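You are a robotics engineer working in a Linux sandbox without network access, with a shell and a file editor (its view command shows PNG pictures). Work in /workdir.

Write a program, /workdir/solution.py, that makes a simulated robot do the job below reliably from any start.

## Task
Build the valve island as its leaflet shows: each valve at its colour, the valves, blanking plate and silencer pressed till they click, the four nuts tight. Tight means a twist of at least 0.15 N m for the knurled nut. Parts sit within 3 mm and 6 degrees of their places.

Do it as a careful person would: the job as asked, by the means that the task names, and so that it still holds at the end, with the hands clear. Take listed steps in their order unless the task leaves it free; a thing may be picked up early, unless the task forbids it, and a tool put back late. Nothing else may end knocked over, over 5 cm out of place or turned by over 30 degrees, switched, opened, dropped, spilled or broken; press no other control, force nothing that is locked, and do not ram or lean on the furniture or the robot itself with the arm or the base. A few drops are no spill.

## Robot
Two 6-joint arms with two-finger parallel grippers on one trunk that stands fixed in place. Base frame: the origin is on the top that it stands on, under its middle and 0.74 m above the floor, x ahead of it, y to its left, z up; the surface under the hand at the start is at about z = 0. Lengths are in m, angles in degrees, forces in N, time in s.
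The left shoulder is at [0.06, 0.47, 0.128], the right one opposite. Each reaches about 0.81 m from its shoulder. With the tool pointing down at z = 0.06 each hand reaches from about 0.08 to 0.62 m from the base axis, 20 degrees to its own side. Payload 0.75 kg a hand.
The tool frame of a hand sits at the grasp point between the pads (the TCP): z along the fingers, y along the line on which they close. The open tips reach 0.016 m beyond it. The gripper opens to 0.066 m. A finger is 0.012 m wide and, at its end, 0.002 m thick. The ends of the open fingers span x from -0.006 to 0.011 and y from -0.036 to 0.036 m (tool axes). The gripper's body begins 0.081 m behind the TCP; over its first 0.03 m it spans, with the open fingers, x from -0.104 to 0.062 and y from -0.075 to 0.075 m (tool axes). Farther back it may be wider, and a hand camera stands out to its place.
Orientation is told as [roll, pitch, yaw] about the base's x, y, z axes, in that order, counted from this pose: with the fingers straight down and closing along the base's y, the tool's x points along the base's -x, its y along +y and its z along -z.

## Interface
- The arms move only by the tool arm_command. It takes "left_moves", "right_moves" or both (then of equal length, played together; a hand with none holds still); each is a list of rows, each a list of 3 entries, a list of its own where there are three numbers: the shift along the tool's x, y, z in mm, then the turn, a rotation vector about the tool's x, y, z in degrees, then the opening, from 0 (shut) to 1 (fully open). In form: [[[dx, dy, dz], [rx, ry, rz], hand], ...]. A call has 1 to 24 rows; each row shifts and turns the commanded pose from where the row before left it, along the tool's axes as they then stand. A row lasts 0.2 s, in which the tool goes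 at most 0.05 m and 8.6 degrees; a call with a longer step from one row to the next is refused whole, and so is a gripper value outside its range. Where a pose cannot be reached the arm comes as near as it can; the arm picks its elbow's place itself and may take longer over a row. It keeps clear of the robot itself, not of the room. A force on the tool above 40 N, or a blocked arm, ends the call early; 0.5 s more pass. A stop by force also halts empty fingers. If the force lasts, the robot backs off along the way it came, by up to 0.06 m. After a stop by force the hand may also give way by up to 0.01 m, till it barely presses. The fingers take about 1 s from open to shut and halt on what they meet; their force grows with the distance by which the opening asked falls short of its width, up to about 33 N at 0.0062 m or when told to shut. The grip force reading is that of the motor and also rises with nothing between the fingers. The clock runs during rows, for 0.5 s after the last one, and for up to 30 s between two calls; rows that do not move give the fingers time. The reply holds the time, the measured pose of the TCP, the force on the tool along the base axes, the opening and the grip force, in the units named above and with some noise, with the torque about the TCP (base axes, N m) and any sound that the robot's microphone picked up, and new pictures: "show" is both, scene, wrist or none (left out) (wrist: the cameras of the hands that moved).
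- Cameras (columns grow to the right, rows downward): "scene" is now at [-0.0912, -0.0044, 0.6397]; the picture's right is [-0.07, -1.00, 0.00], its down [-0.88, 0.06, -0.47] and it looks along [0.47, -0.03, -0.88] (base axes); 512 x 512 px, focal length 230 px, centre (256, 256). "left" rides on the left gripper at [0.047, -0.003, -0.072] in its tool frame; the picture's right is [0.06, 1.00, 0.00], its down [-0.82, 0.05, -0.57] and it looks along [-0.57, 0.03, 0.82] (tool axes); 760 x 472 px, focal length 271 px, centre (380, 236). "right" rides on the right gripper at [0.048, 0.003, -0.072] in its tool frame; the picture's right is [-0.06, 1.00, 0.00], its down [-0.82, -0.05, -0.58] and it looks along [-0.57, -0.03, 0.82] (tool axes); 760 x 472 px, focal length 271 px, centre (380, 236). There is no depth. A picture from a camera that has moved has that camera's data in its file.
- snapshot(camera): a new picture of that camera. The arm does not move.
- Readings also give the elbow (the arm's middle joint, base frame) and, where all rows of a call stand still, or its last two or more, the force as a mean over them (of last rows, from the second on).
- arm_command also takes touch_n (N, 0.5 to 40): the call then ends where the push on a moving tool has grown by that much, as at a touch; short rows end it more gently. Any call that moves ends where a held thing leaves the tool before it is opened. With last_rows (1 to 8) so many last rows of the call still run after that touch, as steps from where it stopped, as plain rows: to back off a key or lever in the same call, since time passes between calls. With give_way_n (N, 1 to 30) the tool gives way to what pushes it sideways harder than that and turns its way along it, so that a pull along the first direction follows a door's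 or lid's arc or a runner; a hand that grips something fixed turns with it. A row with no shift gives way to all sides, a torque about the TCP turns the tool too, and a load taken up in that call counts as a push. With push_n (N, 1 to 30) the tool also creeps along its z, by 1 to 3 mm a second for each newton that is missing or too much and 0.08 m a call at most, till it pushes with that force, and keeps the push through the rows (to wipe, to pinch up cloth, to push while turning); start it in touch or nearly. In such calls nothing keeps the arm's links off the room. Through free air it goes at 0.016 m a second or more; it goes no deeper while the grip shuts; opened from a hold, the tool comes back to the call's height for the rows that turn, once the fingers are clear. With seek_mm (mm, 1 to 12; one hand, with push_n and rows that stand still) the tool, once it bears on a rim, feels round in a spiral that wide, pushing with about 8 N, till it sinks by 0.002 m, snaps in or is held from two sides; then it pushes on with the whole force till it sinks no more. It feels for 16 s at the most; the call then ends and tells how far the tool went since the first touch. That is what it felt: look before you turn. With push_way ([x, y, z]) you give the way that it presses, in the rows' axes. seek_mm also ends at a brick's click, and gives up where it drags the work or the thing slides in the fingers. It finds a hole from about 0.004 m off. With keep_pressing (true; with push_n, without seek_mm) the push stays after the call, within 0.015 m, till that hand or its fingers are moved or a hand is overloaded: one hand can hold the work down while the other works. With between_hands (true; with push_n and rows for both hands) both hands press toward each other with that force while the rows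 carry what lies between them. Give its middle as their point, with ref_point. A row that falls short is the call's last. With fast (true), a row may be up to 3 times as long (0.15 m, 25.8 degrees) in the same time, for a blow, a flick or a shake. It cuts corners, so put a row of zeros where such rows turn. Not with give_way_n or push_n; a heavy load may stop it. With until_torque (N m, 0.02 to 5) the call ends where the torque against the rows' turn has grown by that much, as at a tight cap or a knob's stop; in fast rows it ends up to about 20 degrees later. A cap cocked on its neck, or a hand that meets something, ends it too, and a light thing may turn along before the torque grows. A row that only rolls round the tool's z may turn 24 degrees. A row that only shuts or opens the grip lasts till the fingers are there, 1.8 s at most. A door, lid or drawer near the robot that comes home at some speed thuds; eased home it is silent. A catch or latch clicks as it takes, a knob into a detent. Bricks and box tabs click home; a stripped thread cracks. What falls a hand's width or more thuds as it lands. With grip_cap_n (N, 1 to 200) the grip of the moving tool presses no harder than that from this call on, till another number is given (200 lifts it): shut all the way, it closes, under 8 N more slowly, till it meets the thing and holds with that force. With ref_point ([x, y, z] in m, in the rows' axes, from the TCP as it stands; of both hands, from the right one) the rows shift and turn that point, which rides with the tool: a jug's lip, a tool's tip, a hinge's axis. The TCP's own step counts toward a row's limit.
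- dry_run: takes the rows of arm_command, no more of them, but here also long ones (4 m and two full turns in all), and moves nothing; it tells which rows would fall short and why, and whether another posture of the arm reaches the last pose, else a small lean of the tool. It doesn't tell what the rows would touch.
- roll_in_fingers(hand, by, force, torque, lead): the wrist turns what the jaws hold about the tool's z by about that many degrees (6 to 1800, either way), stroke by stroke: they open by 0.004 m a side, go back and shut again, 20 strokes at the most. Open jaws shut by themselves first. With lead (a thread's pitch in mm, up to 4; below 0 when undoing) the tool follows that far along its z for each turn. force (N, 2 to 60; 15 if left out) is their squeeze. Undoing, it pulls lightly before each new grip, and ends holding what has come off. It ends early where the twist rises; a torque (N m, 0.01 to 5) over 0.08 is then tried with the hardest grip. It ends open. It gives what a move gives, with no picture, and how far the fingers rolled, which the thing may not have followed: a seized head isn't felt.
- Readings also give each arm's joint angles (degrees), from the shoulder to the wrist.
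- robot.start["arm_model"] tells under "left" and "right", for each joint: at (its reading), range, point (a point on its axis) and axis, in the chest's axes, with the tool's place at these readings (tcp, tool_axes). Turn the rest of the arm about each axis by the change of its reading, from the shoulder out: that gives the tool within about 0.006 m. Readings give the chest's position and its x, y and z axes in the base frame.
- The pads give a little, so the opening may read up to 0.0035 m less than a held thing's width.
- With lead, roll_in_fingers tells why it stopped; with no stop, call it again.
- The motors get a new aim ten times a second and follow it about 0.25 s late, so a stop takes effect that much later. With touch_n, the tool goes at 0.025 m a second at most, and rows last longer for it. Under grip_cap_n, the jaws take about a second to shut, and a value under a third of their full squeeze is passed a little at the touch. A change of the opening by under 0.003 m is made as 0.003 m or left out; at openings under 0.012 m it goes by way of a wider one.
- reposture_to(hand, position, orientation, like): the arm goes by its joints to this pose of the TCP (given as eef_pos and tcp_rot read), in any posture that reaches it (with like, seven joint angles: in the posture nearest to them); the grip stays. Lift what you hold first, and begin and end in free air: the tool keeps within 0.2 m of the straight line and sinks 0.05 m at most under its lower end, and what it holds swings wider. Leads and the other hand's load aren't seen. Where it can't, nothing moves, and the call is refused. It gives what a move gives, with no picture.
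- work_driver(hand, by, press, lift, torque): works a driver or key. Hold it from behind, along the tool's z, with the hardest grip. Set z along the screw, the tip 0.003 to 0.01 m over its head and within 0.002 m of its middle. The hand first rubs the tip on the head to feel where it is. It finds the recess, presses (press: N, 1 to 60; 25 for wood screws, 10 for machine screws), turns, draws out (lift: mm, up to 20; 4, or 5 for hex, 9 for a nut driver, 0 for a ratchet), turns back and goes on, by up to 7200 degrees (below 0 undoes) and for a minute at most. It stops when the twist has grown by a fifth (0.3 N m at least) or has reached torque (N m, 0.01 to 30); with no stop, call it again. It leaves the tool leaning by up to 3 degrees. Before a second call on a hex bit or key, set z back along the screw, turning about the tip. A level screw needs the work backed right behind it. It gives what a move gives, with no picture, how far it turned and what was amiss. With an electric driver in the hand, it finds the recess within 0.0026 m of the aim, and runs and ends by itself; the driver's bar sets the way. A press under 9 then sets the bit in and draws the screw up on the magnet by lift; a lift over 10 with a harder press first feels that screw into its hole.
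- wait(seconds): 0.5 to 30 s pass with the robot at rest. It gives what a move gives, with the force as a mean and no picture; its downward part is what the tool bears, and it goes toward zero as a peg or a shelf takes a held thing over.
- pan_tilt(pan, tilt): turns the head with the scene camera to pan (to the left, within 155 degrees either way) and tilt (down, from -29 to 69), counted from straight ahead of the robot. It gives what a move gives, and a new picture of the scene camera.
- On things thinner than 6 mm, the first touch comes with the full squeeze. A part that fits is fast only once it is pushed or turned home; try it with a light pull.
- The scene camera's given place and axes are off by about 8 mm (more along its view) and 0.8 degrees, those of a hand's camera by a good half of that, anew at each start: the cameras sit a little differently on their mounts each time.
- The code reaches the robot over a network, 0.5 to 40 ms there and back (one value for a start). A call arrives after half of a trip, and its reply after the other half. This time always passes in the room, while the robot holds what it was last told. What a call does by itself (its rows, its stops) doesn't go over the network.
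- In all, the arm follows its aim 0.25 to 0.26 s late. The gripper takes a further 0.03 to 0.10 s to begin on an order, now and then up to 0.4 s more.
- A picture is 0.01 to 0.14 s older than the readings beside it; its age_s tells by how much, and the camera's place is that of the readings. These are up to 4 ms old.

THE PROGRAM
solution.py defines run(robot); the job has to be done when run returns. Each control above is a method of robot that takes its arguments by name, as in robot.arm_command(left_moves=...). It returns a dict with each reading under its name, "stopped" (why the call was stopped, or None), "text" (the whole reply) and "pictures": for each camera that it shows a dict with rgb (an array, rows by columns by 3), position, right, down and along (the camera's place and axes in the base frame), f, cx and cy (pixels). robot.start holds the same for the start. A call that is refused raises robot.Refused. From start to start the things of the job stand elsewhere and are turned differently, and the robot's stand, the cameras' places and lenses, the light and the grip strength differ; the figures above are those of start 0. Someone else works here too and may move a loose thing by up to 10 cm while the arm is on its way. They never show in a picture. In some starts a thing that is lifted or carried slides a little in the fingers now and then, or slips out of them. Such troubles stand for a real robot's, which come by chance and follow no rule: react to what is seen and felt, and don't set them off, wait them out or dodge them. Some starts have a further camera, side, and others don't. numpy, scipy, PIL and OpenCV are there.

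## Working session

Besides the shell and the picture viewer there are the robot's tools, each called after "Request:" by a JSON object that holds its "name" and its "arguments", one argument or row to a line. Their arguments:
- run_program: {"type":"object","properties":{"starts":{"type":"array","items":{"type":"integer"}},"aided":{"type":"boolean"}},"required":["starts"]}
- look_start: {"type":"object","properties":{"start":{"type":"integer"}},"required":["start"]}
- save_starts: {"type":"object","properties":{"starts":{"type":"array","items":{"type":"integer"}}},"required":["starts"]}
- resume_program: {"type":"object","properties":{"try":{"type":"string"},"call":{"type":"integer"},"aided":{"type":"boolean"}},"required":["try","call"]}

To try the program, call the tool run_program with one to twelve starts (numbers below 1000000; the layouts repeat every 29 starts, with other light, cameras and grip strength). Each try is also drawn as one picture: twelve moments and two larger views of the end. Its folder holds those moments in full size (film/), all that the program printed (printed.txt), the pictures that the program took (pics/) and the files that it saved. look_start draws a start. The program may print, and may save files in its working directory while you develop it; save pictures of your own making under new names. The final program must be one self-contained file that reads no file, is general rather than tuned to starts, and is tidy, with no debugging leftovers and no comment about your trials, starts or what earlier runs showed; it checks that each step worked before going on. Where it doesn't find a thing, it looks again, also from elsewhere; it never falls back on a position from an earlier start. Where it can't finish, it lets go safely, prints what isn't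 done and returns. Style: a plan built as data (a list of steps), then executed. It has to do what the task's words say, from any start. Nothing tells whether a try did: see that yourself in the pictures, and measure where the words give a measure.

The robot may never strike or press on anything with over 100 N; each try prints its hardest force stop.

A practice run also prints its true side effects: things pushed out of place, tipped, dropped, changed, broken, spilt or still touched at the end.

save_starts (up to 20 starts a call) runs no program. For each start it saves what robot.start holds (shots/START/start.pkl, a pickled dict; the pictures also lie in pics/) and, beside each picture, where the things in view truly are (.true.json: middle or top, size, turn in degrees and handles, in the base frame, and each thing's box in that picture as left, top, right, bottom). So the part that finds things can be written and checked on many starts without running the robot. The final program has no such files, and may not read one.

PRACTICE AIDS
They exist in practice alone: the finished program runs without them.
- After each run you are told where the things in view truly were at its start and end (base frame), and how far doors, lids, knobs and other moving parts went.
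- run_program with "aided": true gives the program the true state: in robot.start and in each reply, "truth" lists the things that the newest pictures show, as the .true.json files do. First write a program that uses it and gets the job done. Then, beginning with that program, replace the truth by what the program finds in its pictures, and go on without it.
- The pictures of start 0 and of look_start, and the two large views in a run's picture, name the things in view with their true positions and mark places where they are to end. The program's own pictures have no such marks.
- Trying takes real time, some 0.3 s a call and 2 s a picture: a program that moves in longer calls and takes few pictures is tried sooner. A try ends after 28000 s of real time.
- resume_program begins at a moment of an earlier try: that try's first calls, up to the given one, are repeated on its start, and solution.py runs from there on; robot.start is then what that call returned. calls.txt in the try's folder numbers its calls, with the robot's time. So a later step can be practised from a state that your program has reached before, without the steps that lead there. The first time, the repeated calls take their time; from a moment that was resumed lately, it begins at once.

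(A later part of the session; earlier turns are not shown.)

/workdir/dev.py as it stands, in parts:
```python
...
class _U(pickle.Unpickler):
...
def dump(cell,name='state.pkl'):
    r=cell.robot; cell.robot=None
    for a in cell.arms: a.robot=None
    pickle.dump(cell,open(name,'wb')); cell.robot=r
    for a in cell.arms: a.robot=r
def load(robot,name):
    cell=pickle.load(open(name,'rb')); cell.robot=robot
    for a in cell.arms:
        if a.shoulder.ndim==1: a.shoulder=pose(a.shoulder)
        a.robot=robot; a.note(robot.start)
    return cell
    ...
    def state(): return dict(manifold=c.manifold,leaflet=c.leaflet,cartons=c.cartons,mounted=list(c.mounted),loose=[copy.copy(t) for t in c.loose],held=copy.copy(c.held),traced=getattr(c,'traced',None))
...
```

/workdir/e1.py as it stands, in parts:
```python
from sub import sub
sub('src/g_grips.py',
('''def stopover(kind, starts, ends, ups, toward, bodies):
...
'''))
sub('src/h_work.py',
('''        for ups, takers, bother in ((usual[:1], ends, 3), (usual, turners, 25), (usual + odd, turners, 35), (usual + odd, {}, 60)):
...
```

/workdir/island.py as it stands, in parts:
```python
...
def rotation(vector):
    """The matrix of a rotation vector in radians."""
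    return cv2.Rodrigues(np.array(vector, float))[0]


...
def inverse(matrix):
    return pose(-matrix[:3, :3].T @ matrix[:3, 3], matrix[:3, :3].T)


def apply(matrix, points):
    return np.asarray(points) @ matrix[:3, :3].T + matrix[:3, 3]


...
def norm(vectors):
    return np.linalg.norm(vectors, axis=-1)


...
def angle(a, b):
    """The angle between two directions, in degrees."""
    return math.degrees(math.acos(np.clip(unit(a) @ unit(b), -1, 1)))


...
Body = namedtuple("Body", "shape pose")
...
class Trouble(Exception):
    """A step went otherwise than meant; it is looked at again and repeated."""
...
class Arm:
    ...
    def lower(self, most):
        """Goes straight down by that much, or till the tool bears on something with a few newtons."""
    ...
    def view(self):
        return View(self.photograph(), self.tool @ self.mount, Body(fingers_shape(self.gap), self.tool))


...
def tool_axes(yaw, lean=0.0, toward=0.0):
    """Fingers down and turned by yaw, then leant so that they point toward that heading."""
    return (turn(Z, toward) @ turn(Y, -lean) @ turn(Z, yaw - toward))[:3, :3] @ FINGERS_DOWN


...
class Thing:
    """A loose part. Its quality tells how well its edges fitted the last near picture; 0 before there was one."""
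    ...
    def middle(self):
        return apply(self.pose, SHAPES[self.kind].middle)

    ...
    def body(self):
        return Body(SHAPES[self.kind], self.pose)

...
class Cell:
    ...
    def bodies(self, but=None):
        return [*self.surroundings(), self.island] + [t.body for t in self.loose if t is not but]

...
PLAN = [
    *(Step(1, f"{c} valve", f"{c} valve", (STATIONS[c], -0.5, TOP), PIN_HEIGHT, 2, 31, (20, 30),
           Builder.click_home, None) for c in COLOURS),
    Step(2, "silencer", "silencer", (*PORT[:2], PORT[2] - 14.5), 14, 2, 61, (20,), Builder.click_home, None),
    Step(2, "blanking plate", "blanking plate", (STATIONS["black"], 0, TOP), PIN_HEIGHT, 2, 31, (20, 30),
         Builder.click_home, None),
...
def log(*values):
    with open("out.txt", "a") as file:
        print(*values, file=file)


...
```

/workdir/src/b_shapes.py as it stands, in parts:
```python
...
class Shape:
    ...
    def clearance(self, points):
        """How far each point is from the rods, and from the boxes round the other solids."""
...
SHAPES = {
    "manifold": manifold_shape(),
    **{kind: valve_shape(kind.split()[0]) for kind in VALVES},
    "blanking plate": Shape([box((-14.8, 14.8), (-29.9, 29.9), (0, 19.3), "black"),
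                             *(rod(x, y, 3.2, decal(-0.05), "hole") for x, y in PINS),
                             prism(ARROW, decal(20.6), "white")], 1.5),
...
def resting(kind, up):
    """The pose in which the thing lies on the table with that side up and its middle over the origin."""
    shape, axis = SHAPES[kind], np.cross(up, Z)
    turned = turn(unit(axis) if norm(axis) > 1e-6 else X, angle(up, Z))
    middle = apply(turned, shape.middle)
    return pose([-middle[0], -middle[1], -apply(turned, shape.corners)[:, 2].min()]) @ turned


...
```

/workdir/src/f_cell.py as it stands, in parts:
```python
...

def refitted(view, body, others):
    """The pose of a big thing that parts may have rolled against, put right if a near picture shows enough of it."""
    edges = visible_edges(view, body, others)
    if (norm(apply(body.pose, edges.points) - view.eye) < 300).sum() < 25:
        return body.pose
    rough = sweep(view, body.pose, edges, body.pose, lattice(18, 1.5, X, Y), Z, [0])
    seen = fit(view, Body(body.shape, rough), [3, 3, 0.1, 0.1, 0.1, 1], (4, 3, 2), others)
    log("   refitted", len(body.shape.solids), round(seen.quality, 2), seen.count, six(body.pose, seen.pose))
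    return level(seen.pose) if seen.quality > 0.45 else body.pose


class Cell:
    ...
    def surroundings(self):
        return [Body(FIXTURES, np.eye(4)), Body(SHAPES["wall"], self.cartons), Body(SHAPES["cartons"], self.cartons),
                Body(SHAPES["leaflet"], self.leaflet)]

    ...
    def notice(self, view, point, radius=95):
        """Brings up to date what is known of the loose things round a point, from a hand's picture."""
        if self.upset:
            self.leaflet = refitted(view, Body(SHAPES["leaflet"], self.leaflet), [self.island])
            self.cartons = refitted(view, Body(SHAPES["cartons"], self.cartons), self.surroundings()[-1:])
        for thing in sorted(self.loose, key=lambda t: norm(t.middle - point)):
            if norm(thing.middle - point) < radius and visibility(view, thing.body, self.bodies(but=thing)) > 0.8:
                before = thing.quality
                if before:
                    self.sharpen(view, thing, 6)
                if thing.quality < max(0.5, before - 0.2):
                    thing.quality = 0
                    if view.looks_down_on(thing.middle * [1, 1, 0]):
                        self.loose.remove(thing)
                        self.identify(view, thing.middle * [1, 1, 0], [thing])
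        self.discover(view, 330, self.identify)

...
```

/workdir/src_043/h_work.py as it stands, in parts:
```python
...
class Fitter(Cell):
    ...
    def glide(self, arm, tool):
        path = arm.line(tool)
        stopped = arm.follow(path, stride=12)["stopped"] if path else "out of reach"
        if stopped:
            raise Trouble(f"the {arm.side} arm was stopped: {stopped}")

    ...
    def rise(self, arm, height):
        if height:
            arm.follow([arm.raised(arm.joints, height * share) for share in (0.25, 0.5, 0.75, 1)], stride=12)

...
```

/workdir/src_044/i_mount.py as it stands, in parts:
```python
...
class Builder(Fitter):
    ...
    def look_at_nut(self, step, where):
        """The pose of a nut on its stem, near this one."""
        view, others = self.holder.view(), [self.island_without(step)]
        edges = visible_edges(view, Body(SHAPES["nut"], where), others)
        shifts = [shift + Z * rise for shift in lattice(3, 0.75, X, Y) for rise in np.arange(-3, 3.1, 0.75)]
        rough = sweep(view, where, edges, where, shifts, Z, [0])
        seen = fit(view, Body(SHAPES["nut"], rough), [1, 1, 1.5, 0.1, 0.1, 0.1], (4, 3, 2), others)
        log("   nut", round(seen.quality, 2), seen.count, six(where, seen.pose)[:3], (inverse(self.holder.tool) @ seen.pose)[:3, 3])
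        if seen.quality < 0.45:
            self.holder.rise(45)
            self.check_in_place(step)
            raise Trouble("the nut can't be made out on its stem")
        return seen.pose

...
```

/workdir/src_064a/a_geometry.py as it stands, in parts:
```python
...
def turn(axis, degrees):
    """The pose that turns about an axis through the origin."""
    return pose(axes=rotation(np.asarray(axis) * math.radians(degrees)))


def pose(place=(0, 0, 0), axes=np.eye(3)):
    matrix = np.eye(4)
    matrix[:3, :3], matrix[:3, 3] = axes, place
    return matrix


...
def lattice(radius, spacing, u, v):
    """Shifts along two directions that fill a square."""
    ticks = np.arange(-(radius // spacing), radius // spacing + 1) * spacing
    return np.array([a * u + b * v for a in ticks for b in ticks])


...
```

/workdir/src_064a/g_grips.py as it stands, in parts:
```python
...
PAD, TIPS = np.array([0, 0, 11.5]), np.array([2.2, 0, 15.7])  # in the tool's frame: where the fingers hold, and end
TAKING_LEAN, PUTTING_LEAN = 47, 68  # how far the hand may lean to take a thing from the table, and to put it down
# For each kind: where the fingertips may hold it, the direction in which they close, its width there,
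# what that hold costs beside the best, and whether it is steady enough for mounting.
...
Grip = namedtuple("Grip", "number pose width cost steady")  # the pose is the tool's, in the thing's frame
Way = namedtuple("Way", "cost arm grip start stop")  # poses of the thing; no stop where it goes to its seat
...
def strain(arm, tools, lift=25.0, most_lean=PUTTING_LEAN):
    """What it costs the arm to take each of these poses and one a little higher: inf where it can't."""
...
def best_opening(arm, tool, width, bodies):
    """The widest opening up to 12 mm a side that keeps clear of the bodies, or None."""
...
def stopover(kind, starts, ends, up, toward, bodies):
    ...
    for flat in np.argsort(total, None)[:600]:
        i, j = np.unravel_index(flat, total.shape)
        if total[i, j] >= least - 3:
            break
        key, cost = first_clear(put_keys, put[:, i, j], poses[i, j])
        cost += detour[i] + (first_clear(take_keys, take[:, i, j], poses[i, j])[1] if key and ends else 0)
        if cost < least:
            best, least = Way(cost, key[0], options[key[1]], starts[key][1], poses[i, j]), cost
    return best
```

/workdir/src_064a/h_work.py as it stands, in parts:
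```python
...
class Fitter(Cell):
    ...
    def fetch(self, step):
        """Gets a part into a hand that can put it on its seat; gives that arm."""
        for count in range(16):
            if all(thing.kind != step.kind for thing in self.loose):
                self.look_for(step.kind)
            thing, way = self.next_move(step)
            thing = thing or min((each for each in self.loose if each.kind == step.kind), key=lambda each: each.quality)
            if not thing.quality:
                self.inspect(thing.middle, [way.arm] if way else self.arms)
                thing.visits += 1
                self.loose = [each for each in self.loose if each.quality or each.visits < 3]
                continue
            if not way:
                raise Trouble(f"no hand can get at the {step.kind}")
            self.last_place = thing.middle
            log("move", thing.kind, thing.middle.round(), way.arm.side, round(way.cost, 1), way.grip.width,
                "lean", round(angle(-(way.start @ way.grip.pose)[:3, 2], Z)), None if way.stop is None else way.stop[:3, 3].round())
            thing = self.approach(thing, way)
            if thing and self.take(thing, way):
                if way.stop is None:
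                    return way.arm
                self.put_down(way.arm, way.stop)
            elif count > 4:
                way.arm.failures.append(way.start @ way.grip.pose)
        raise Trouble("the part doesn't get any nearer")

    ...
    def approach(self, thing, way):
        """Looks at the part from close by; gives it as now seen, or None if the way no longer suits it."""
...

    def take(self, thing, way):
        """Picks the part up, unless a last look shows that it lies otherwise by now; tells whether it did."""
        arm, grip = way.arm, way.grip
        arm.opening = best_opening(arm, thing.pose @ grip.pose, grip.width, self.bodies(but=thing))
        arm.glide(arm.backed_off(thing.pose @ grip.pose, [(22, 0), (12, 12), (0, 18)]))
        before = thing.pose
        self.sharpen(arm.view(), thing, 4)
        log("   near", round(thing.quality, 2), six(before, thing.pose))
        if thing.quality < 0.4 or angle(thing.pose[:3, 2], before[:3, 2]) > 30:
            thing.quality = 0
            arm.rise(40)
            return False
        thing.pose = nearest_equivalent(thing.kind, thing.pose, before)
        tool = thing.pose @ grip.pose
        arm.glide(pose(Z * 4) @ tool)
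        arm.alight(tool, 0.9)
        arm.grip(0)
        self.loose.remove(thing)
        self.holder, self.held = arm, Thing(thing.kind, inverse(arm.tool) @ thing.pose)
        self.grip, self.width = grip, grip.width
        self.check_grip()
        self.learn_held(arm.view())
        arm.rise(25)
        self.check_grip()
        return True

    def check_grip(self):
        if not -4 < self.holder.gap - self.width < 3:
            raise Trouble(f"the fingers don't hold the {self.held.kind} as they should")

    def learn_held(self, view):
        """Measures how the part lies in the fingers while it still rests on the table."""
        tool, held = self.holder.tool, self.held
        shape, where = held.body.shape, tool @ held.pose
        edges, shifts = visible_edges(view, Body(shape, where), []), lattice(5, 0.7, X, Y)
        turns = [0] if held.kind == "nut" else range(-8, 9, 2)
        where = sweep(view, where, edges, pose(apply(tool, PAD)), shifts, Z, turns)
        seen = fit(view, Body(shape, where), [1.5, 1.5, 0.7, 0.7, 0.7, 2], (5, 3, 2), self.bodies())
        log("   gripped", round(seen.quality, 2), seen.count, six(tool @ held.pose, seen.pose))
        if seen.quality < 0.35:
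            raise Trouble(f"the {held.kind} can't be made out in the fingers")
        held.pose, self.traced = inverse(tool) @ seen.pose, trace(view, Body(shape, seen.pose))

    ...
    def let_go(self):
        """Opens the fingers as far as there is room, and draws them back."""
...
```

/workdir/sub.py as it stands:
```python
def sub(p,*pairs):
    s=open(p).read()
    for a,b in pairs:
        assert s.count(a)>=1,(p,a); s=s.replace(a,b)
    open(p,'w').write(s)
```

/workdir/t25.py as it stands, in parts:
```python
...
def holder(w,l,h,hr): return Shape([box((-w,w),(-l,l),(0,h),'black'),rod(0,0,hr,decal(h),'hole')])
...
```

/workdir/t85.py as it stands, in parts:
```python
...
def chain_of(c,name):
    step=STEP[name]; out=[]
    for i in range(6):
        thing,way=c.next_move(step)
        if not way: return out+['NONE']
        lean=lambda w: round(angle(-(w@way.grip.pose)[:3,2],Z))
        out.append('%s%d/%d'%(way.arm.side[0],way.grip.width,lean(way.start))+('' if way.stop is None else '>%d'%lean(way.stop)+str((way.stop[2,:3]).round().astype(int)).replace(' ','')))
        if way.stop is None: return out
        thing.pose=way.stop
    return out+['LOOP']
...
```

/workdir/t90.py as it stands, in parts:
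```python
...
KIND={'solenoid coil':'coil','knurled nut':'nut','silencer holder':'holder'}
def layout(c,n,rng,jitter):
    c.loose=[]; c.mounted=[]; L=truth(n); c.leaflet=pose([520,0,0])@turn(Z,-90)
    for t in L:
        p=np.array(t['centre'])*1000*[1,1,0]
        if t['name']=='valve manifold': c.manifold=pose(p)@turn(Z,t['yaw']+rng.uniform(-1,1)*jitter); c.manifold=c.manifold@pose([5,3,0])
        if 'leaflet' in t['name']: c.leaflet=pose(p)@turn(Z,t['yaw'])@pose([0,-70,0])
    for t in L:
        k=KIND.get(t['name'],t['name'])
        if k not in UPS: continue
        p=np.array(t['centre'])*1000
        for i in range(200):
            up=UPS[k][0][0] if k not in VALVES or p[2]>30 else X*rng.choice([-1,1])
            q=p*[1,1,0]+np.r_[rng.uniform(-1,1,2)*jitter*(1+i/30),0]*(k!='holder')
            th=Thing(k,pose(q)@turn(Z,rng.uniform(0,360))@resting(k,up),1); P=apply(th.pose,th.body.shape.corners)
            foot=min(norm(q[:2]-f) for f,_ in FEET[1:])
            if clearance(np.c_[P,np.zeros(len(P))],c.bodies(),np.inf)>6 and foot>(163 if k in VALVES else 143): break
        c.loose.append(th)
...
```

View /workdir/v/a.png

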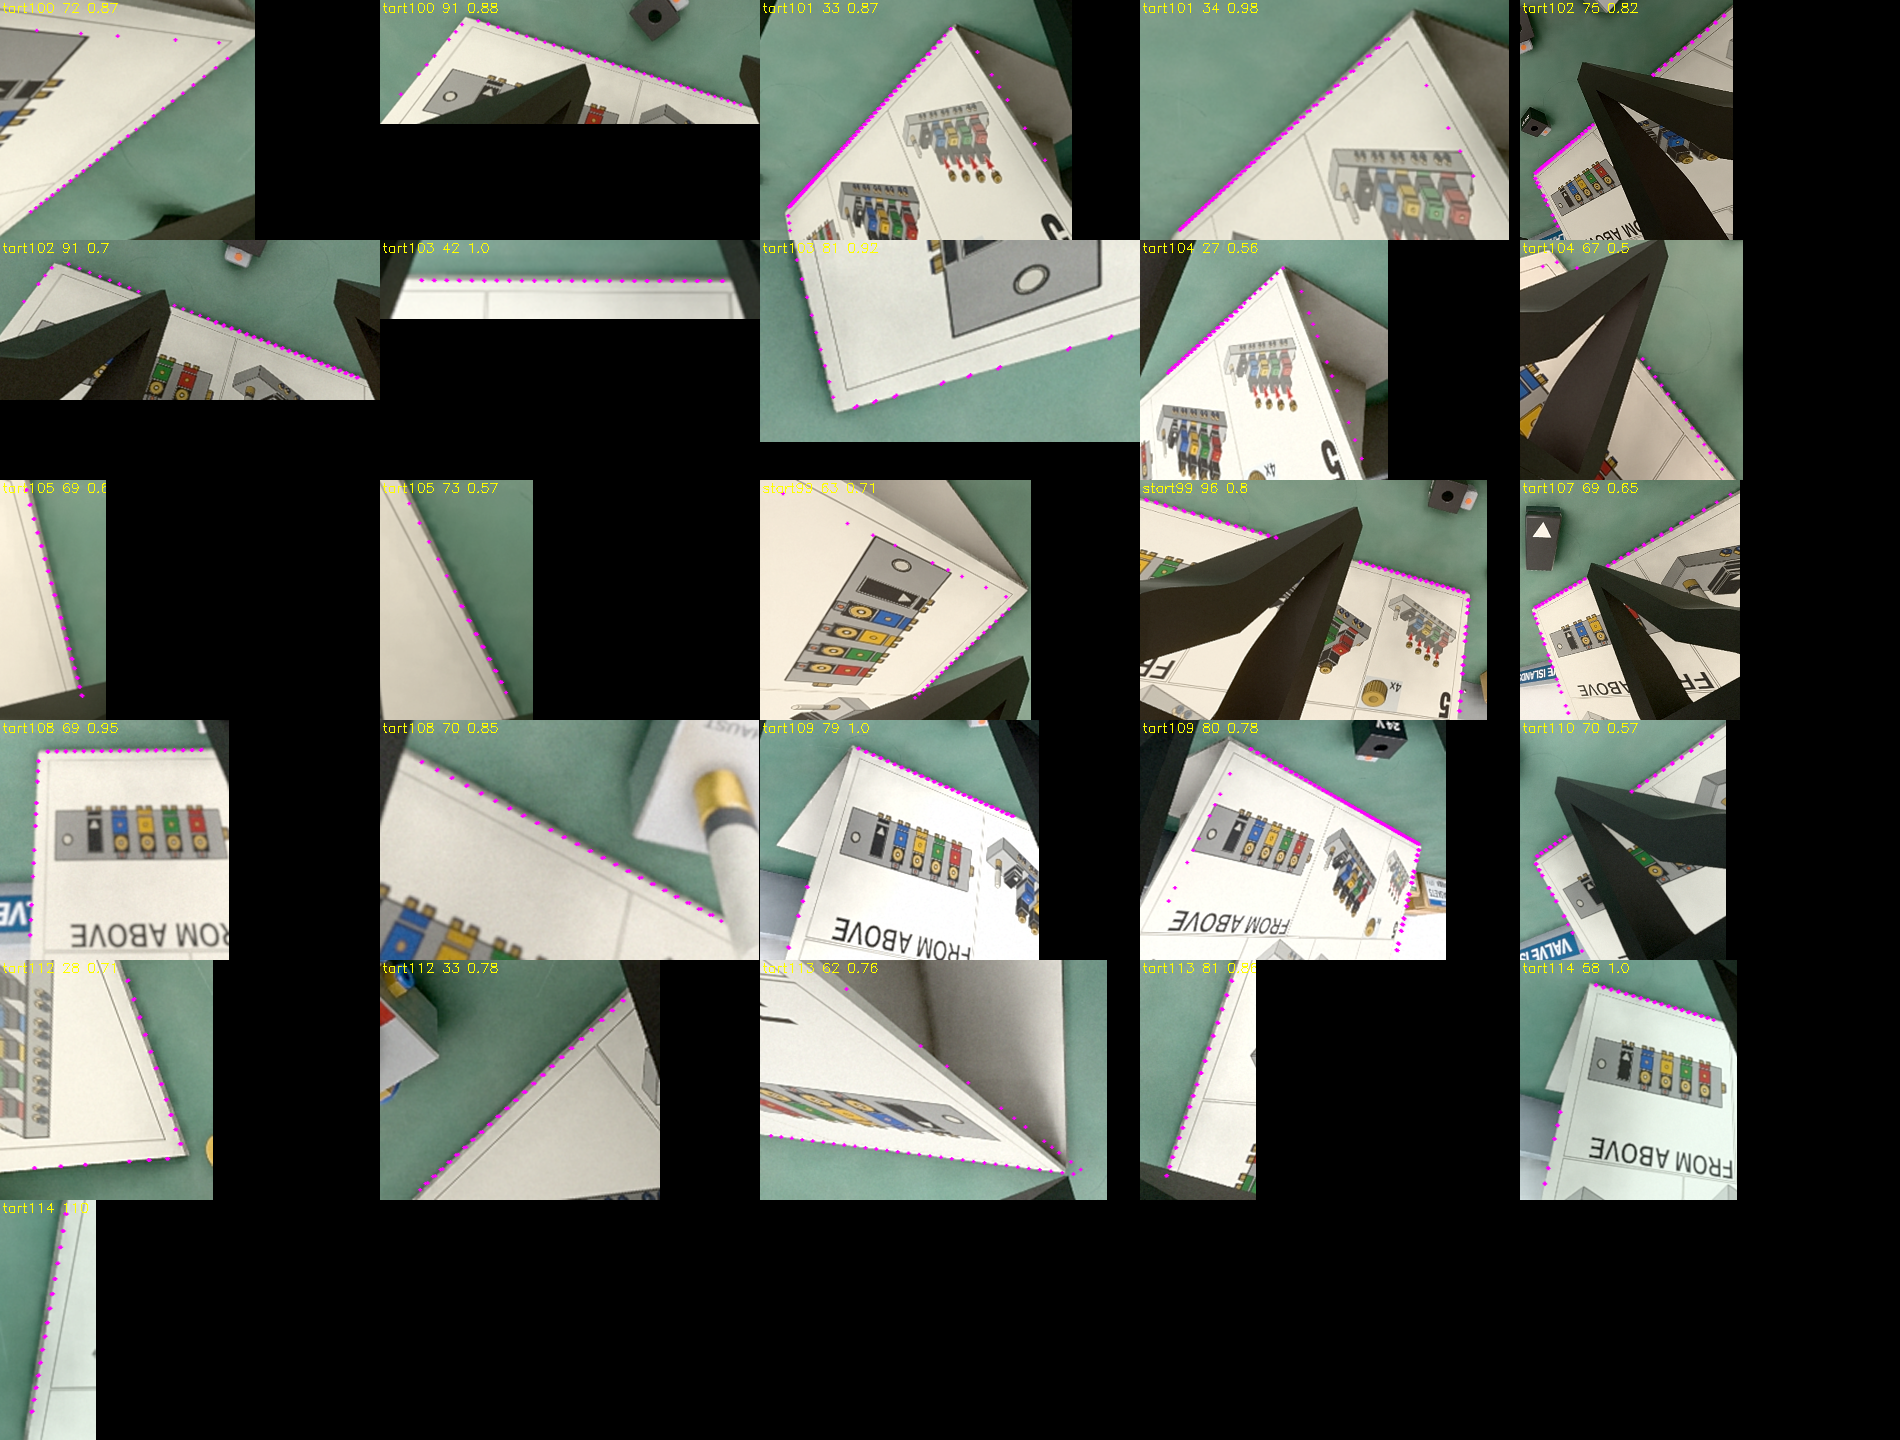

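```bash
cd /workdir && grep -n -A5 "^def lattice" src/a_geometry.py; python - <<'E'
from sub import sub
sub('src/f_cell.py',('def refitted(view, body, others):','def refitted(view, body, others, shifts):'),('lattice(18, 1.5, X, Y), Z, [0])','shifts, Z, [0])'),
('''            self.leaflet = refitted(view, Body(SHAPES["leaflet"], self.leaflet), [self.island])
            self.cartons = refitted(view, Body(SHAPES["cartons"], self.cartons), self.surroundings()[-1:])
''','''            *_, cartons, leaflet = self.surroundings()
            self.leaflet = refitted(view, leaflet, [self.island], np.arange(-18, 19)[:, None] * Y)
            self.cartons = refitted(view, cartons, [leaflet], lattice(18, 1.5, X, Y))
'''))
sub('t90.py',("c.leaflet=pose([520,0,0])@turn(Z,-90)\n","c.leaflet=pose([520,0,0])@turn(Z,-90); c.cartons=CART[n]\n"),("def layout(","CART=pickle.load(open('cart.pkl','rb'))\ndef layout("))
E
sh build.sh; python - <<'E'
import re,pickle
from dev import *
d={}
for l in open('o1.txt').readlines()+open('o2.txt').readlines():
    m=re.match(r'\d+_start(\d+) \[.*?\] \[(\d+)\. (\d+)\.\]',l); d[int(m[1])%29]=pose([int(m[2]),int(m[3]),0])
print([n for n in range(29) if n not in d])
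for n in range(29): d.setdefault(n,pose([645,400,0]))
pickle.dump(d,open('cart.pkl','wb'))
E
cat t72.py | head -12; cp t90.new t90.old; head -40 t90.old | cut -c1-150
```

```text
71:def lattice(radius, spacing, u, v):
72-    """Shifts along two directions that fill a square."""
73-    ticks = np.arange(-(radius // spacing), radius // spacing + 1) * spacing
74-    return np.array([a * u + b * v for a in ticks for b in ticks])
75-
76-
[]
from dev import *
def state(run,i):
    c=offline(f'runs/{run}/ready.pkl'); c.__class__=Builder; r=recorded('runs/'+run)[i]
    c.mounted=r['mounted']; c.loose=r['loose']; c.manifold=r['manifold']
    for a in c.arms: a.failures=[]
    return c
def sim(c,name):
    step=STEP[name]
    for i in range(5):
        t0=time.time(); thing,way=c.next_move(step)
        if not way: print('none'); break
        lean=lambda w: round(angle(-(w@way.grip.pose)[:3,2],Z))
0 20 [] 17s
1 21 ['yellow valve: gap -0 at [191. 332.] cost 47'] 17s
2 16 ['blue nut: NONE []'] 13s
3 20 [] 14s
4 20 [] 16s
5 21 [] 15s
6 19 [] 15s
7 21 ['blue nut: NONE []'] 15s
8 20 [] 17s
9 23 [] 19s
10 20 [] 14s
11 18 [] 13s
12 19 [] 16s
13 19 [] 17s
14 21 [] 15s
15 19 [] 12s
16 19 [] 13s
17 19 [] 14s
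18 20 [] 14s
19 19 [] 15s
20 19 [] 12s
21 19 [] 12s
22 20 [] 16s
23 16 [] 11s
24 18 [] 14s
25 17 [] 13s
26 19 [] 13s
27 19 [] 14s
28 17 [] 11s
29 17 [] 12s
30 21 [] 17s
31 17 ['blue nut: NONE []'] 16s
32 20 [] 14s
33 20 [] 16s
34 18 [] 12s
35 19 ['blue valve: gap 4 at [131. 278.] cost 38'] 15s
36 17 ['silencer: NONE [[336.0, -398.0]]', 'blue nut: NONE []'] 11s
37 20 [] 15s
38 20 [] 16s
39 19 [] 12s
```

```bash
cd /workdir && (python t90.py 0 20 > o1.txt & python t90.py 20 40 > o2.txt; wait); cat o1.txt o2.txt > t90.new; diff <(sed 's/ [0-9]*s$//' t90.old | head -40) <(sed 's/ [0-9]*s$//' t90.new)
cat > t117.py <<'E'
from t90 import *
c=state('054_start78',22); rng=np.random.default_rng(int(sys.argv[1])); res={}
for trial in range(36):
    n=int(rng.integers(29)); layout(c,n,rng,0); c.mounted=PLAN[:-1]; c.loose=[t for t in c.loose if t.kind=='holder']
    what=['cartons','leaflet','manifold','foot'][trial%4]
    up=[Y,Y,Y,Z,-Z][rng.integers(5)]
    if what=='cartons': p=c.cartons[:3,3]+[-60,rng.uniform(-135,155),0]; d=X
    if what=='leaflet': p=apply(c.leaflet,np.array([rng.uniform(-205,-50),-50,0])); d=c.leaflet[:3,1]
    if what=='manifold': s=rng.choice([-1,1]); p=apply(c.manifold,np.array([rng.uniform(-150,150),s*90,0])); d=-s*c.manifold[:3,1]
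    if what=='foot': a=rng.uniform(-1.6,.5); d=-np.array([np.cos(a),np.sin(a),0]); p=np.array([60,470,0])-d*160
    yaw=rng.uniform(0,360)
    for k in np.arange(0,90,.5):
        th=Thing('nut',pose(p+d*k)@turn(Z,yaw)@resting('nut',up),1); P=apply(th.pose,th.body.shape.corners)
        if clearance(np.c_[P,np.zeros(len(P))],c.bodies(),np.inf)<1: break
    c.loose.append(th)
    print(what,n,th.middle.round()[:2],'up',up,'axis',round(angle(th.pose[:3,2],d)),chain_of(c,'blue nut'),flush=True)
E
(python t117.py 1 > o1.txt & python t117.py 2 > o2.txt; wait); cat o1.txt o2.txt | sort
```

```text
21c21
< 20 19 []
---
> 20 18 []
27c27
< 26 19 []
---
> 26 18 []
cartons 0 [647. 291.] up [0. 1. 0.] axis 173 ['l23/45>45[001]', 'l23/0']
cartons 0 [650. 453.] up [0. 1. 0.] axis 128 ['NONE']
cartons 1 [642. 318.] up [0. 1. 0.] axis 71 ['l14/15>15[010]', 'l23/45>45[001]', 'r23/0']
cartons 10 [634. 332.] up [0. 1. 0.] axis 57 ['l14/30>30[010]', 'l23/45>45[001]', 'r23/0']
cartons 12 [631. 221.] up [0. 1. 0.] axis 89 ['NONE']
cartons 13 [638. 447.] up [0. 1. 0.] axis 141 ['NONE']
cartons 13 [647. 363.] up [0. 1. 0.] axis 179 ['l23/45>45[001]', 'r23/0']
cartons 15 [642. 398.] up [-0. -0. -1.] axis 90 ['NONE']
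cartons 16 [604. 386.] up [-0. -0. -1.] axis 90 ['l23/15>15[00-1]', 'l23/45>45[010]', 'l23/45>45[001]', 'r23/0']
cartons 17 [581. 591.] up [0. 0. 1.] axis 90 ['l23/30>30[001]', 'l23/0']
cartons 17 [582. 581.] up [0. 1. 0.] axis 142 ['NONE']
cartons 17 [586. 521.] up [0. 1. 0.] axis 166 ['l23/30>30[010]', 'l23/45>45[001]', 'l23/0']
cartons 18 [634. 395.] up [0. 1. 0.] axis 71 ['l14/30>30[010]', 'l23/45>45[001]', 'l23/0']
cartons 18 [640. 597.] up [0. 0. 1.] axis 90 ['l23/30>30[001]', 'l23/0']
cartons 21 [639. 456.] up [0. 1. 0.] axis 11 ['l23/30>30[010]', 'l23/45>45[001]', 'r23/0']
cartons 24 [642. 509.] up [0. 1. 0.] axis 127 ['l14/45>45[010]', 'l23/45>45[001]', 'l23/0']
cartons 3 [650. 377.] up [-0. -0. -1.] axis 90 ['l23/30>30[00-1]', 'l23/45>45[010]', 'l23/45>45[001]', 'r23/0']
cartons 5 [632. 535.] up [-0. -0. -1.] axis 90 ['NONE']
foot 0 [167. 418.] up [0. 1. 0.] axis 98 ['l14/30>30[010]', 'l23/45>45[001]', 'l23/0']
foot 11 [178. 461.] up [0. 1. 0.] axis 91 ['l14/30>30[010]', 'l23/45>45[001]', 'r23/0']
foot 14 [179. 481.] up [0. 1. 0.] axis 48 ['l14/30>30[010]', 'l23/45>45[001]', 'r23/0']
foot 17 [100. 362.] up [0. 1. 0.] axis 166 ['NONE']
foot 19 [104. 361.] up [0. 0. 1.] axis 90 ['l23/30>30[001]', 'r23/0']
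foot 2 [177. 464.] up [0. 1. 0.] axis 137 ['NONE']
foot 22 [163. 412.] up [0. 0. 1.] axis 90 ['l23/30>30[001]', 'l23/0']
foot 23 [143. 386.] up [0. 0. 1.] axis 90 ['l23/30>30[001]', 'r23/0']
foot 24 [168. 515.] up [0. 1. 0.] axis 142 ['NONE']
foot 26 [170. 431.] up [0. 1. 0.] axis 21 ['NONE']
foot 27 [148. 391.] up [-0. -0. -1.] axis 90 ['l23/45>45[010]', 'l23/45>45[001]', 'r23/0']
foot 27 [175. 445.] up [0. 0. 1.] axis 90 ['l23/30>30[001]', 'r23/0']
foot 28 [ 59. 350.] up [0. 1. 0.] axis 62 ['NONE']
foot 3 [176. 451.] up [0. 0. 1.] axis 90 ['l23/30>30[001]', 'r23/0']
foot 3 [178. 466.] up [0. 1. 0.] axis 107 ['l14/45>45[010]', 'l23/45>45[001]', 'r23/0']
foot 5 [ 62. 354.] up [0. 1. 0.] axis 161 ['NONE']
foot 5 [ 89. 356.] up [0. 1. 0.] axis 132 ['NONE']
foot 9 [170. 428.] up [0. 0. 1.] axis 90 ['l23/30>30[001]', 'r23/0']
leaflet 1 [553.  89.] up [0. 1. 0.] axis 7 ['l23/30>30[010]', 'r23/45>45[001]', 'r23/0']
leaflet 10 [508. 113.] up [0. 1. 0.] axis 107 ['l14/30>30[010]', 'l23/45>45[001]', 'r23/0']
leaflet 10 [512. 133.] up [0. 1. 0.] axis 5 ['l23/30>30[010]', 'r23/45>45[001]', 'r23/0']
leaflet 14 [521. -30.] up [0. 1. 0.] axis 56 ['l14/30>30[010]', 'l23/45>45[001]', 'r23/0']
leaflet 15 [506. 165.] up [0. 1. 0.] axis 47 ['l14/45>45[010]', 'l23/45>45[001]', 'l23/0']
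leaflet 16 [500.  85.] up [0. 1. 0.] axis 51 ['l14/30>30[010]', 'r23/45>45[001]', 'r23/0']
leaflet 19 [508.  84.] up [0. 0. 1.] axis 90 ['l23/15>15[001]', 'r23/0']
leaflet 23 [536. 106.] up [0. 1. 0.] axis 50 ['l14/30>30[010]', 'l23/45>45[001]', 'r23/0']
leaflet 23 [538.  95.] up [0. 1. 0.] axis 78 ['l14/15>15[010]', 'l23/45>45[001]', 'r23/0']
leaflet 24 [477. 114.] up [0. 1. 0.] axis 145 ['NONE']
leaflet 27 [519.  60.] up [-0. -0. -1.] axis 90 ['l23/45>45[010]', 'r23/45>45[001]', 'r23/0']
leaflet 27 [519.  69.] up [0. 1. 0.] axis 147 ['NONE']
leaflet 28 [531. -83.] up [0. 1. 0.] axis 99 ['r14/15>15[010]', 'r23/45>45[001]', 'l23/0']
leaflet 3 [506.   3.] up [0. 1. 0.] axis 80 ['r14/30>30[010]', 'r23/45>45[001]', 'r23/0']
leaflet 6 [508.  83.] up [0. 1. 0.] axis 114 ['NONE']
leaflet 7 [476.  16.] up [-0. -0. -1.] axis 90 ['l23/15>15[00-1]', 'r23/45>45[010]', 'l23/45>45[001]', 'r23/0']
leaflet 9 [569. 138.] up [0. 1. 0.] axis 153 ['NONE']
leaflet 9 [570. 154.] up [-0. -0. -1.] axis 90 ['l23/45>45[010]', 'r23/45>45[001]', 'r23/0']
manifold 0 [214. -87.] up [0. 1. 0.] axis 31 ['NONE']
manifold 0 [302.  39.] up [0. 0. 1.] axis 90 ['l23/15']
manifold 10 [250. -61.] up [0. 0. 1.] axis 90 ['l23/45>45[010]', 'r23/45>45[001]', 'r23/0']
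manifold 10 [355.  80.] up [0. 0. 1.] axis 90 ['NONE']
manifold 11 [ 284. -213.] up [0. 1. 0.] axis 128 ['NONE']
manifold 12 [ 368. -173.] up [-0. -0. -1.] axis 90 ['NONE']
manifold 13 [281.  25.] up [-0. -0. -1.] axis 90 ['l23/45>45[010]', 'l23/45>45[001]', 'r23/0']
manifold 19 [ 378. -190.] up [-0. -0. -1.] axis 90 ['r23/15>15[00-1]', 'r23/45>45[010]', 'r23/45>45[001]', 'r23/0']
manifold 21 [332. -77.] up [-0. -0. -1.] axis 90 ['NONE']
manifold 25 [196.  64.] up [0. 1. 0.] axis 129 ['NONE']
manifold 25 [304.  54.] up [0. 1. 0.] axis 67 ['l14/15>15[010]', 'l23/45>45[001]', 'l23/0']
manifold 26 [ 190. -241.] up [0. 0. 1.] axis 90 ['r23/45>45[010]', 'r23/45>45[001]', 'r23/0']
manifold 26 [140. -32.] up [0. 1. 0.] axis 144 ['NONE']
manifold 3 [ 376. -134.] up [-0. -0. -1.] axis 90 ['NONE']
manifold 4 [362.  -0.] up [0. 1. 0.] axis 125 ['l14/15>15[010]', 'l23/45>45[001]', 'r23/0']
manifold 6 [317.  12.] up [0. 0. 1.] axis 90 ['l23/15']
manifold 7 [ 367. -256.] up [0. 1. 0.] axis 114 ['r14/30>30[010]', 'r23/45>45[001]', 'r23/0']
manifold 8 [ 311. -212.] up [0. 1. 0.] axis 121 ['NONE']
```

```bash
cd /workdir && cat >> src/g_grips.py <<'E'

def way_out(arms, thing, bodies):
    """The cheapest way to pinch a thing across its middle, however it lies, and slide it into the open; else None."""
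    corners, ways = apply(thing.pose, thing.body.shape.corners), []

    def room(shift):
        balls = [np.c_[corners + share * shift, np.zeros(len(corners))] for share in (0.25, 0.5, 1)]
        return sum(min(clearance(each, bodies, np.inf), 25) for each in balls) - norm(thing.middle + shift - OPEN) / 10

    slide = pose(max((rotation(Z * a) @ X * 45 for a in np.radians(range(0, 360, 20))), key=room))
    for arm, yaw, lean in itertools.product(arms, range(0, 360, 15), range(-45, 46, 15)):
        axes = tool_axes(yaw, lean, yaw)
        tool, width = pose(thing.middle - axes @ PAD, axes), 2 * np.abs((corners - thing.middle) @ axes[:, 1]).max()
        cost = strain(arm, np.array([tool, slide @ tool])).sum() + width / 5
        if cost < np.inf and width < 58 and all(best_opening(arm, each, width, bodies) for each in (tool, slide @ tool)):
            grip = Grip(None, inverse(thing.pose) @ tool, width, 0, False)
            ways.append(Way(cost, arm, grip, thing.pose, slide @ thing.pose))
    return min(ways, key=lambda way: way.cost, default=None)

E
python - <<'E'
from sub import sub
s=open('src/g_grips.py').read().replace('    return best\n\n\ndef way_out','    return best\n\n\ndef way_out'); 
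import re
s=re.sub(r'return best\n+def way_out','return best\n\n\ndef way_out',s); open('src/g_grips.py','w').write(s)
sub('src/g_grips.py',('''# For each kind: where the fingertips may hold it''','''OPEN = np.array([300, 0, 0])  # where both hands reach well
# For each kind: where the fingertips may hold it'''))
sub('src/h_work.py',('''            if not way:
                raise Trouble(f"no hand can get at the {step.kind}")
            self.last_place = thing.middle
''','''            self.last_place = thing.middle
            if not way:
                self.draw_out(thing)
                continue
'''),('''    def take(self, thing, way):
        """Picks the part up, unless a last look shows that it lies otherwise by now; tells whether it did."""
''','''    def close_on(self, thing, way):
        """Grips the part, unless a last look shows that it lies otherwise by now; tells whether it did."""
'''),('''        self.loose.remove(thing)
        self.holder, self.held = arm, Thing(thing.kind, inverse(arm.tool) @ thing.pose)
        self.grip, self.width = grip, grip.width
        self.check_grip()
        self.learn_held(arm.view())
        arm.rise(25)
        self.check_grip()
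        return True
''','''        self.loose.remove(thing)
        self.holder, self.held = arm, Thing(thing.kind, inverse(arm.tool) @ thing.pose)
        self.grip, self.width = grip, grip.width
        return True

    def lift(self):
        self.check_grip()
        self.learn_held(self.holder.view())
        self.holder.rise(25)
        self.check_grip()

    def draw_out(self, thing):
        """Slides a part into the open that can't be taken where it lies."""
        way = way_out(self.arms, thing, self.bodies(but=thing))
        if not way:
            raise Trouble(f"no hand can get at the {thing.kind}")
        log("draw out", thing.kind, thing.middle.round(), way.arm.side, round(way.cost, 1), way.stop[:3, 3].round())
        thing = self.approach(thing, way)
        if thing and self.close_on(thing, way):
            slide = way.stop @ inverse(way.start)
            way.arm.glide(pose(Z * 2) @ slide @ way.arm.tool)
            way.arm.lower(4)
            self.let_go()
            self.loose.append(Thing(thing.kind, slide @ thing.pose))
'''),('''            if thing and self.take(thing, way):
''','''            if thing and self.close_on(thing, way):
                self.lift()
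'''))
sub('t85.py',("        if not way: return out+['NONE']\n","""        if not way:
            thing=[t for t in c.loose if t.kind==step.kind][0]; way=way_out(c.arms,thing,c.bodies(but=thing))
            if not way: return out+['NONE']
            out.append('DRAW')
"""))
E
sh build.sh; tail -25 src/g_grips.py; (python t117.py 1 > o1.txt & python t117.py 2 > o2.txt; wait); cat o1.txt o2.txt | sort | grep "NONE\|DRAW\|LOOP"
```

```text
        key, cost = first_clear(put_keys, put[:, i, j], poses[i, j])
        cost += detour[i] + (first_clear(take_keys, take[:, i, j], poses[i, j])[1] if key and ends else 0)
        if cost < least:
            best, least = Way(cost, key[0], options[key[1]], starts[key][1], poses[i, j]), cost
    return best


def way_out(arms, thing, bodies):
    """The cheapest way to pinch a thing across its middle, however it lies, and slide it into the open; else None."""
    corners, ways = apply(thing.pose, thing.body.shape.corners), []

    def room(shift):
        balls = [np.c_[corners + share * shift, np.zeros(len(corners))] for share in (0.25, 0.5, 1)]
        return sum(min(clearance(each, bodies, np.inf), 25) for each in balls) - norm(thing.middle + shift - OPEN) / 10

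    slide = pose(max((rotation(Z * a) @ X * 45 for a in np.radians(range(0, 360, 20))), key=room))
    for arm, yaw, lean in itertools.product(arms, range(0, 360, 15), range(-45, 46, 15)):
        axes = tool_axes(yaw, lean, yaw)
        tool, width = pose(thing.middle - axes @ PAD, axes), 2 * np.abs((corners - thing.middle) @ axes[:, 1]).max()
        cost = strain(arm, np.array([tool, slide @ tool])).sum() + width / 5
        if cost < np.inf and width < 58 and all(best_opening(arm, each, width, bodies) for each in (tool, slide @ tool)):
            grip = Grip(None, inverse(thing.pose) @ tool, width, 0, False)
            ways.append(Way(cost, arm, grip, thing.pose, slide @ thing.pose))
    return min(ways, key=lambda way: way.cost, default=None)

cartons 0 [650. 453.] up [0. 1. 0.] axis 128 ['DRAW', 'l21/30>30[010]', 'l23/45>45[001]', 'l23/0']
cartons 12 [631. 221.] up [0. 1. 0.] axis 89 ['NONE']
cartons 13 [638. 447.] up [0. 1. 0.] axis 141 ['DRAW', 'l24/30>30[010]', 'l23/45>45[001]', 'r23/0']
cartons 15 [642. 398.] up [-0. -0. -1.] axis 90 ['DRAW', 'l22/15>15[00-1]', 'l23/45>45[010]', 'l23/45>45[001]', 'l23/0']
cartons 17 [582. 581.] up [0. 1. 0.] axis 142 ['DRAW', 'l26/30>30[010]', 'l23/45>45[001]', 'l23/0']
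cartons 5 [632. 535.] up [-0. -0. -1.] axis 90 ['NONE']
foot 17 [100. 362.] up [0. 1. 0.] axis 166 ['NONE']
foot 2 [177. 464.] up [0. 1. 0.] axis 137 ['DRAW', 'l26/30>30[010]', 'l23/45>45[001]', 'r23/0']
foot 24 [168. 515.] up [0. 1. 0.] axis 142 ['DRAW', 'l25/30>30[010]', 'l23/45>45[001]', 'l23/0']
foot 26 [170. 431.] up [0. 1. 0.] axis 21 ['DRAW', 'l26/30>30[010]', 'l23/15>15[010]', 'l23/45>45[001]', 'r23/0']
foot 28 [ 59. 350.] up [0. 1. 0.] axis 62 ['DRAW', 'l22/30>30[010]', 'l14/15>15[010]', 'l23/45>45[001]', 'l23/0']
foot 5 [ 62. 354.] up [0. 1. 0.] axis 161 ['DRAW', 'l25/30>30[010]', 'l23/15>15[010]', 'l23/45>45[001]', 'r23/0']
foot 5 [ 89. 356.] up [0. 1. 0.] axis 132 ['DRAW', 'l25/30>30[010]', 'l23/45>45[001]', 'r23/0']
leaflet 24 [477. 114.] up [0. 1. 0.] axis 145 ['DRAW', 'l26/15>15[010]', 'l23/0>0[010]', 'l23/45>45[001]', 'l23/0']
leaflet 27 [519.  69.] up [0. 1. 0.] axis 147 ['DRAW', 'l26/30>30[010]', 'r23/45>45[001]', 'r23/0']
leaflet 6 [508.  83.] up [0. 1. 0.] axis 114 ['NONE']
leaflet 9 [569. 138.] up [0. 1. 0.] axis 153 ['DRAW', 'l26/30>30[010]', 'l23/0>0[010]', 'r23/45>45[001]', 'r23/0']
manifold 0 [214. -87.] up [0. 1. 0.] axis 31 ['DRAW', 'r24/30>30[010]', 'r23/0>0[010]', 'r23/45>45[001]', 'r23/0']
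manifold 10 [355.  80.] up [0. 0. 1.] axis 90 ['DRAW', 'l22/15>15[001]', 'l23/15']
manifold 11 [ 284. -213.] up [0. 1. 0.] axis 128 ['DRAW', 'r21/15>15[010]', 'r23/45>45[001]', 'r23/0']
manifold 12 [ 368. -173.] up [-0. -0. -1.] axis 90 ['NONE']
manifold 21 [332. -77.] up [-0. -0. -1.] axis 90 ['DRAW', 'r21/15>15[00-1]', 'r23/45>45[010]', 'r23/45>45[001]', 'r23/0']
manifold 25 [196.  64.] up [0. 1. 0.] axis 129 ['NONE']
manifold 26 [140. -32.] up [0. 1. 0.] axis 144 ['NONE']
manifold 3 [ 376. -134.] up [-0. -0. -1.] axis 90 ['DRAW', 'r22/30>30[00-1]', 'r23/45>45[010]', 'r23/45>45[001]', 'r23/0']
manifold 8 [ 311. -212.] up [0. 1. 0.] axis 121 ['DRAW', 'r22/30>30[010]', 'r23/45>45[001]', 'r23/0']
```

```bash
cd /workdir && ls && cat build.sh full.sh from.sh && wc -l src/*.py solution.py && cmp solution.py final_063.py; ls runs | tail -20
```

```text
__pycache__
base.py
build.sh
cands0.pkl
cands1.pkl
cart.pkl
cartonviews.pkl
closeviews.pkl
dev.py
e1.py
empty0.pkl
empty1.pkl
feat.pkl
final_053.py
final_063.py
final_try.py
from.sh
full.sh
good.pkl
ims0.pkl
ims1.pkl
isl.py
island.py
kin.py
last.py
lp.py
marks.pkl
mast.pkl
metro.pkl
mkset.py
mont.py
o1.txt
o2.txt
o_059_start103.pkl
o_059_start99.pkl
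out.txt
pics
plan.py
plot.py
pp.py
pres0.pkl
pres1.pkl
refine.py
runs
set.pkl
shots
show.sh
sight.pkl
solution.py
src
src_043
src_044
src_046
src_052
src_058
src_062
src_063
src_064a
start0
strip.py
sub.py
t1.py
t10.py
t100.py
t101.py
t102.py
t103.py
t104.py
t105.py
t106.py
t107.py
t108.py
t109.py
t11.py
t110.py
t111.py
t112.py
t113.py
t114.py
t115.py
t116.py
t117.py
t12.py
t13.py
t14.py
t15.py
t16.py
t17.py
t18.py
t19.py
t2.py
t20.py
t21.py
t22.py
t23.py
t24.py
t25.py
t26.py
t27.py
t28.py
t29.py
t3.py
t30.py
t31.py
t32.py
t33.py
t34.py
t35.py
t36.py
t37.py
t38.py
t4.py
t40.py
t41.py
t42.py
t43.py
t44.py
t45.py
t46.py
t47.py
t48.py
t49.py
t5.py
t50.py
t51.py
t52.py
t53.py
t54.py
t55.py
t56.py
t57.py
t58.py
t59.py
t6.py
t60.py
t61.py
t62.py
t63.py
t64.py
t65.py
t66.py
t67.py
t68.py
t69.py
t7.py
t70.py
t71.py
t72.py
t73.py
t74.py
t75.py
t76.py
t77.py
t78.py
t79.py
t8.py
t80.py
t81.py
t82.py
t83.py
t84.py
t85.py
t86.py
t87.py
t88.py
t89.py
t9.py
t90.new
t90.old
t90.out
t90.py
t91.py
t92.py
t93.py
t94.py
t95.py
t96.py
t97.py
t98.py
t99.py
v
wide.pkl
wide0.pkl
cd /workdir; cat src/*.py > island.py
cd /workdir; sh build.sh; printf "import sys; sys.path.insert(0,'/workdir')\nfrom dev import *\n" > solution.py
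# usage: from.sh RUN MARK [last step]  -> writes solution.py that goes on after that mark
R=/workdir/runs/$1; T=$(grep "MARK $2 " $R/out.txt | awk '{print $3}'); grep " $T s wait" $R/calls.txt
cat > /workdir/solution.py <<EE
import sys; sys.path.insert(0,'/workdir')
from dev import *
def run(robot):
    c=fitter(robot,'$R/$2.pkl')
    if '$3': del I.PLAN[[s.name for s in PLAN].index('$3')+1:]
    work(c)
EE
   137 src/a_geometry.py
   236 src/b_shapes.py
   369 src/c_vision.py
   254 src/d_arm.py
    96 src/e_room.py
   319 src/f_cell.py
   173 src/g_grips.py
   232 src/h_work.py
   370 src/i_mount.py
    61 src/j_run.py
    25 src/z_log.py
  2123 solution.py
  4395 total
059_start106
059_start99
060_start105
061_start94
062_start107
062_start108
062_start109
062_start110
062_start111
062_start112
062_start113
062_start114
063_start115
063_start116
063_start117
063_start118
063_start119
063_start120
063_start121
063_start122
```

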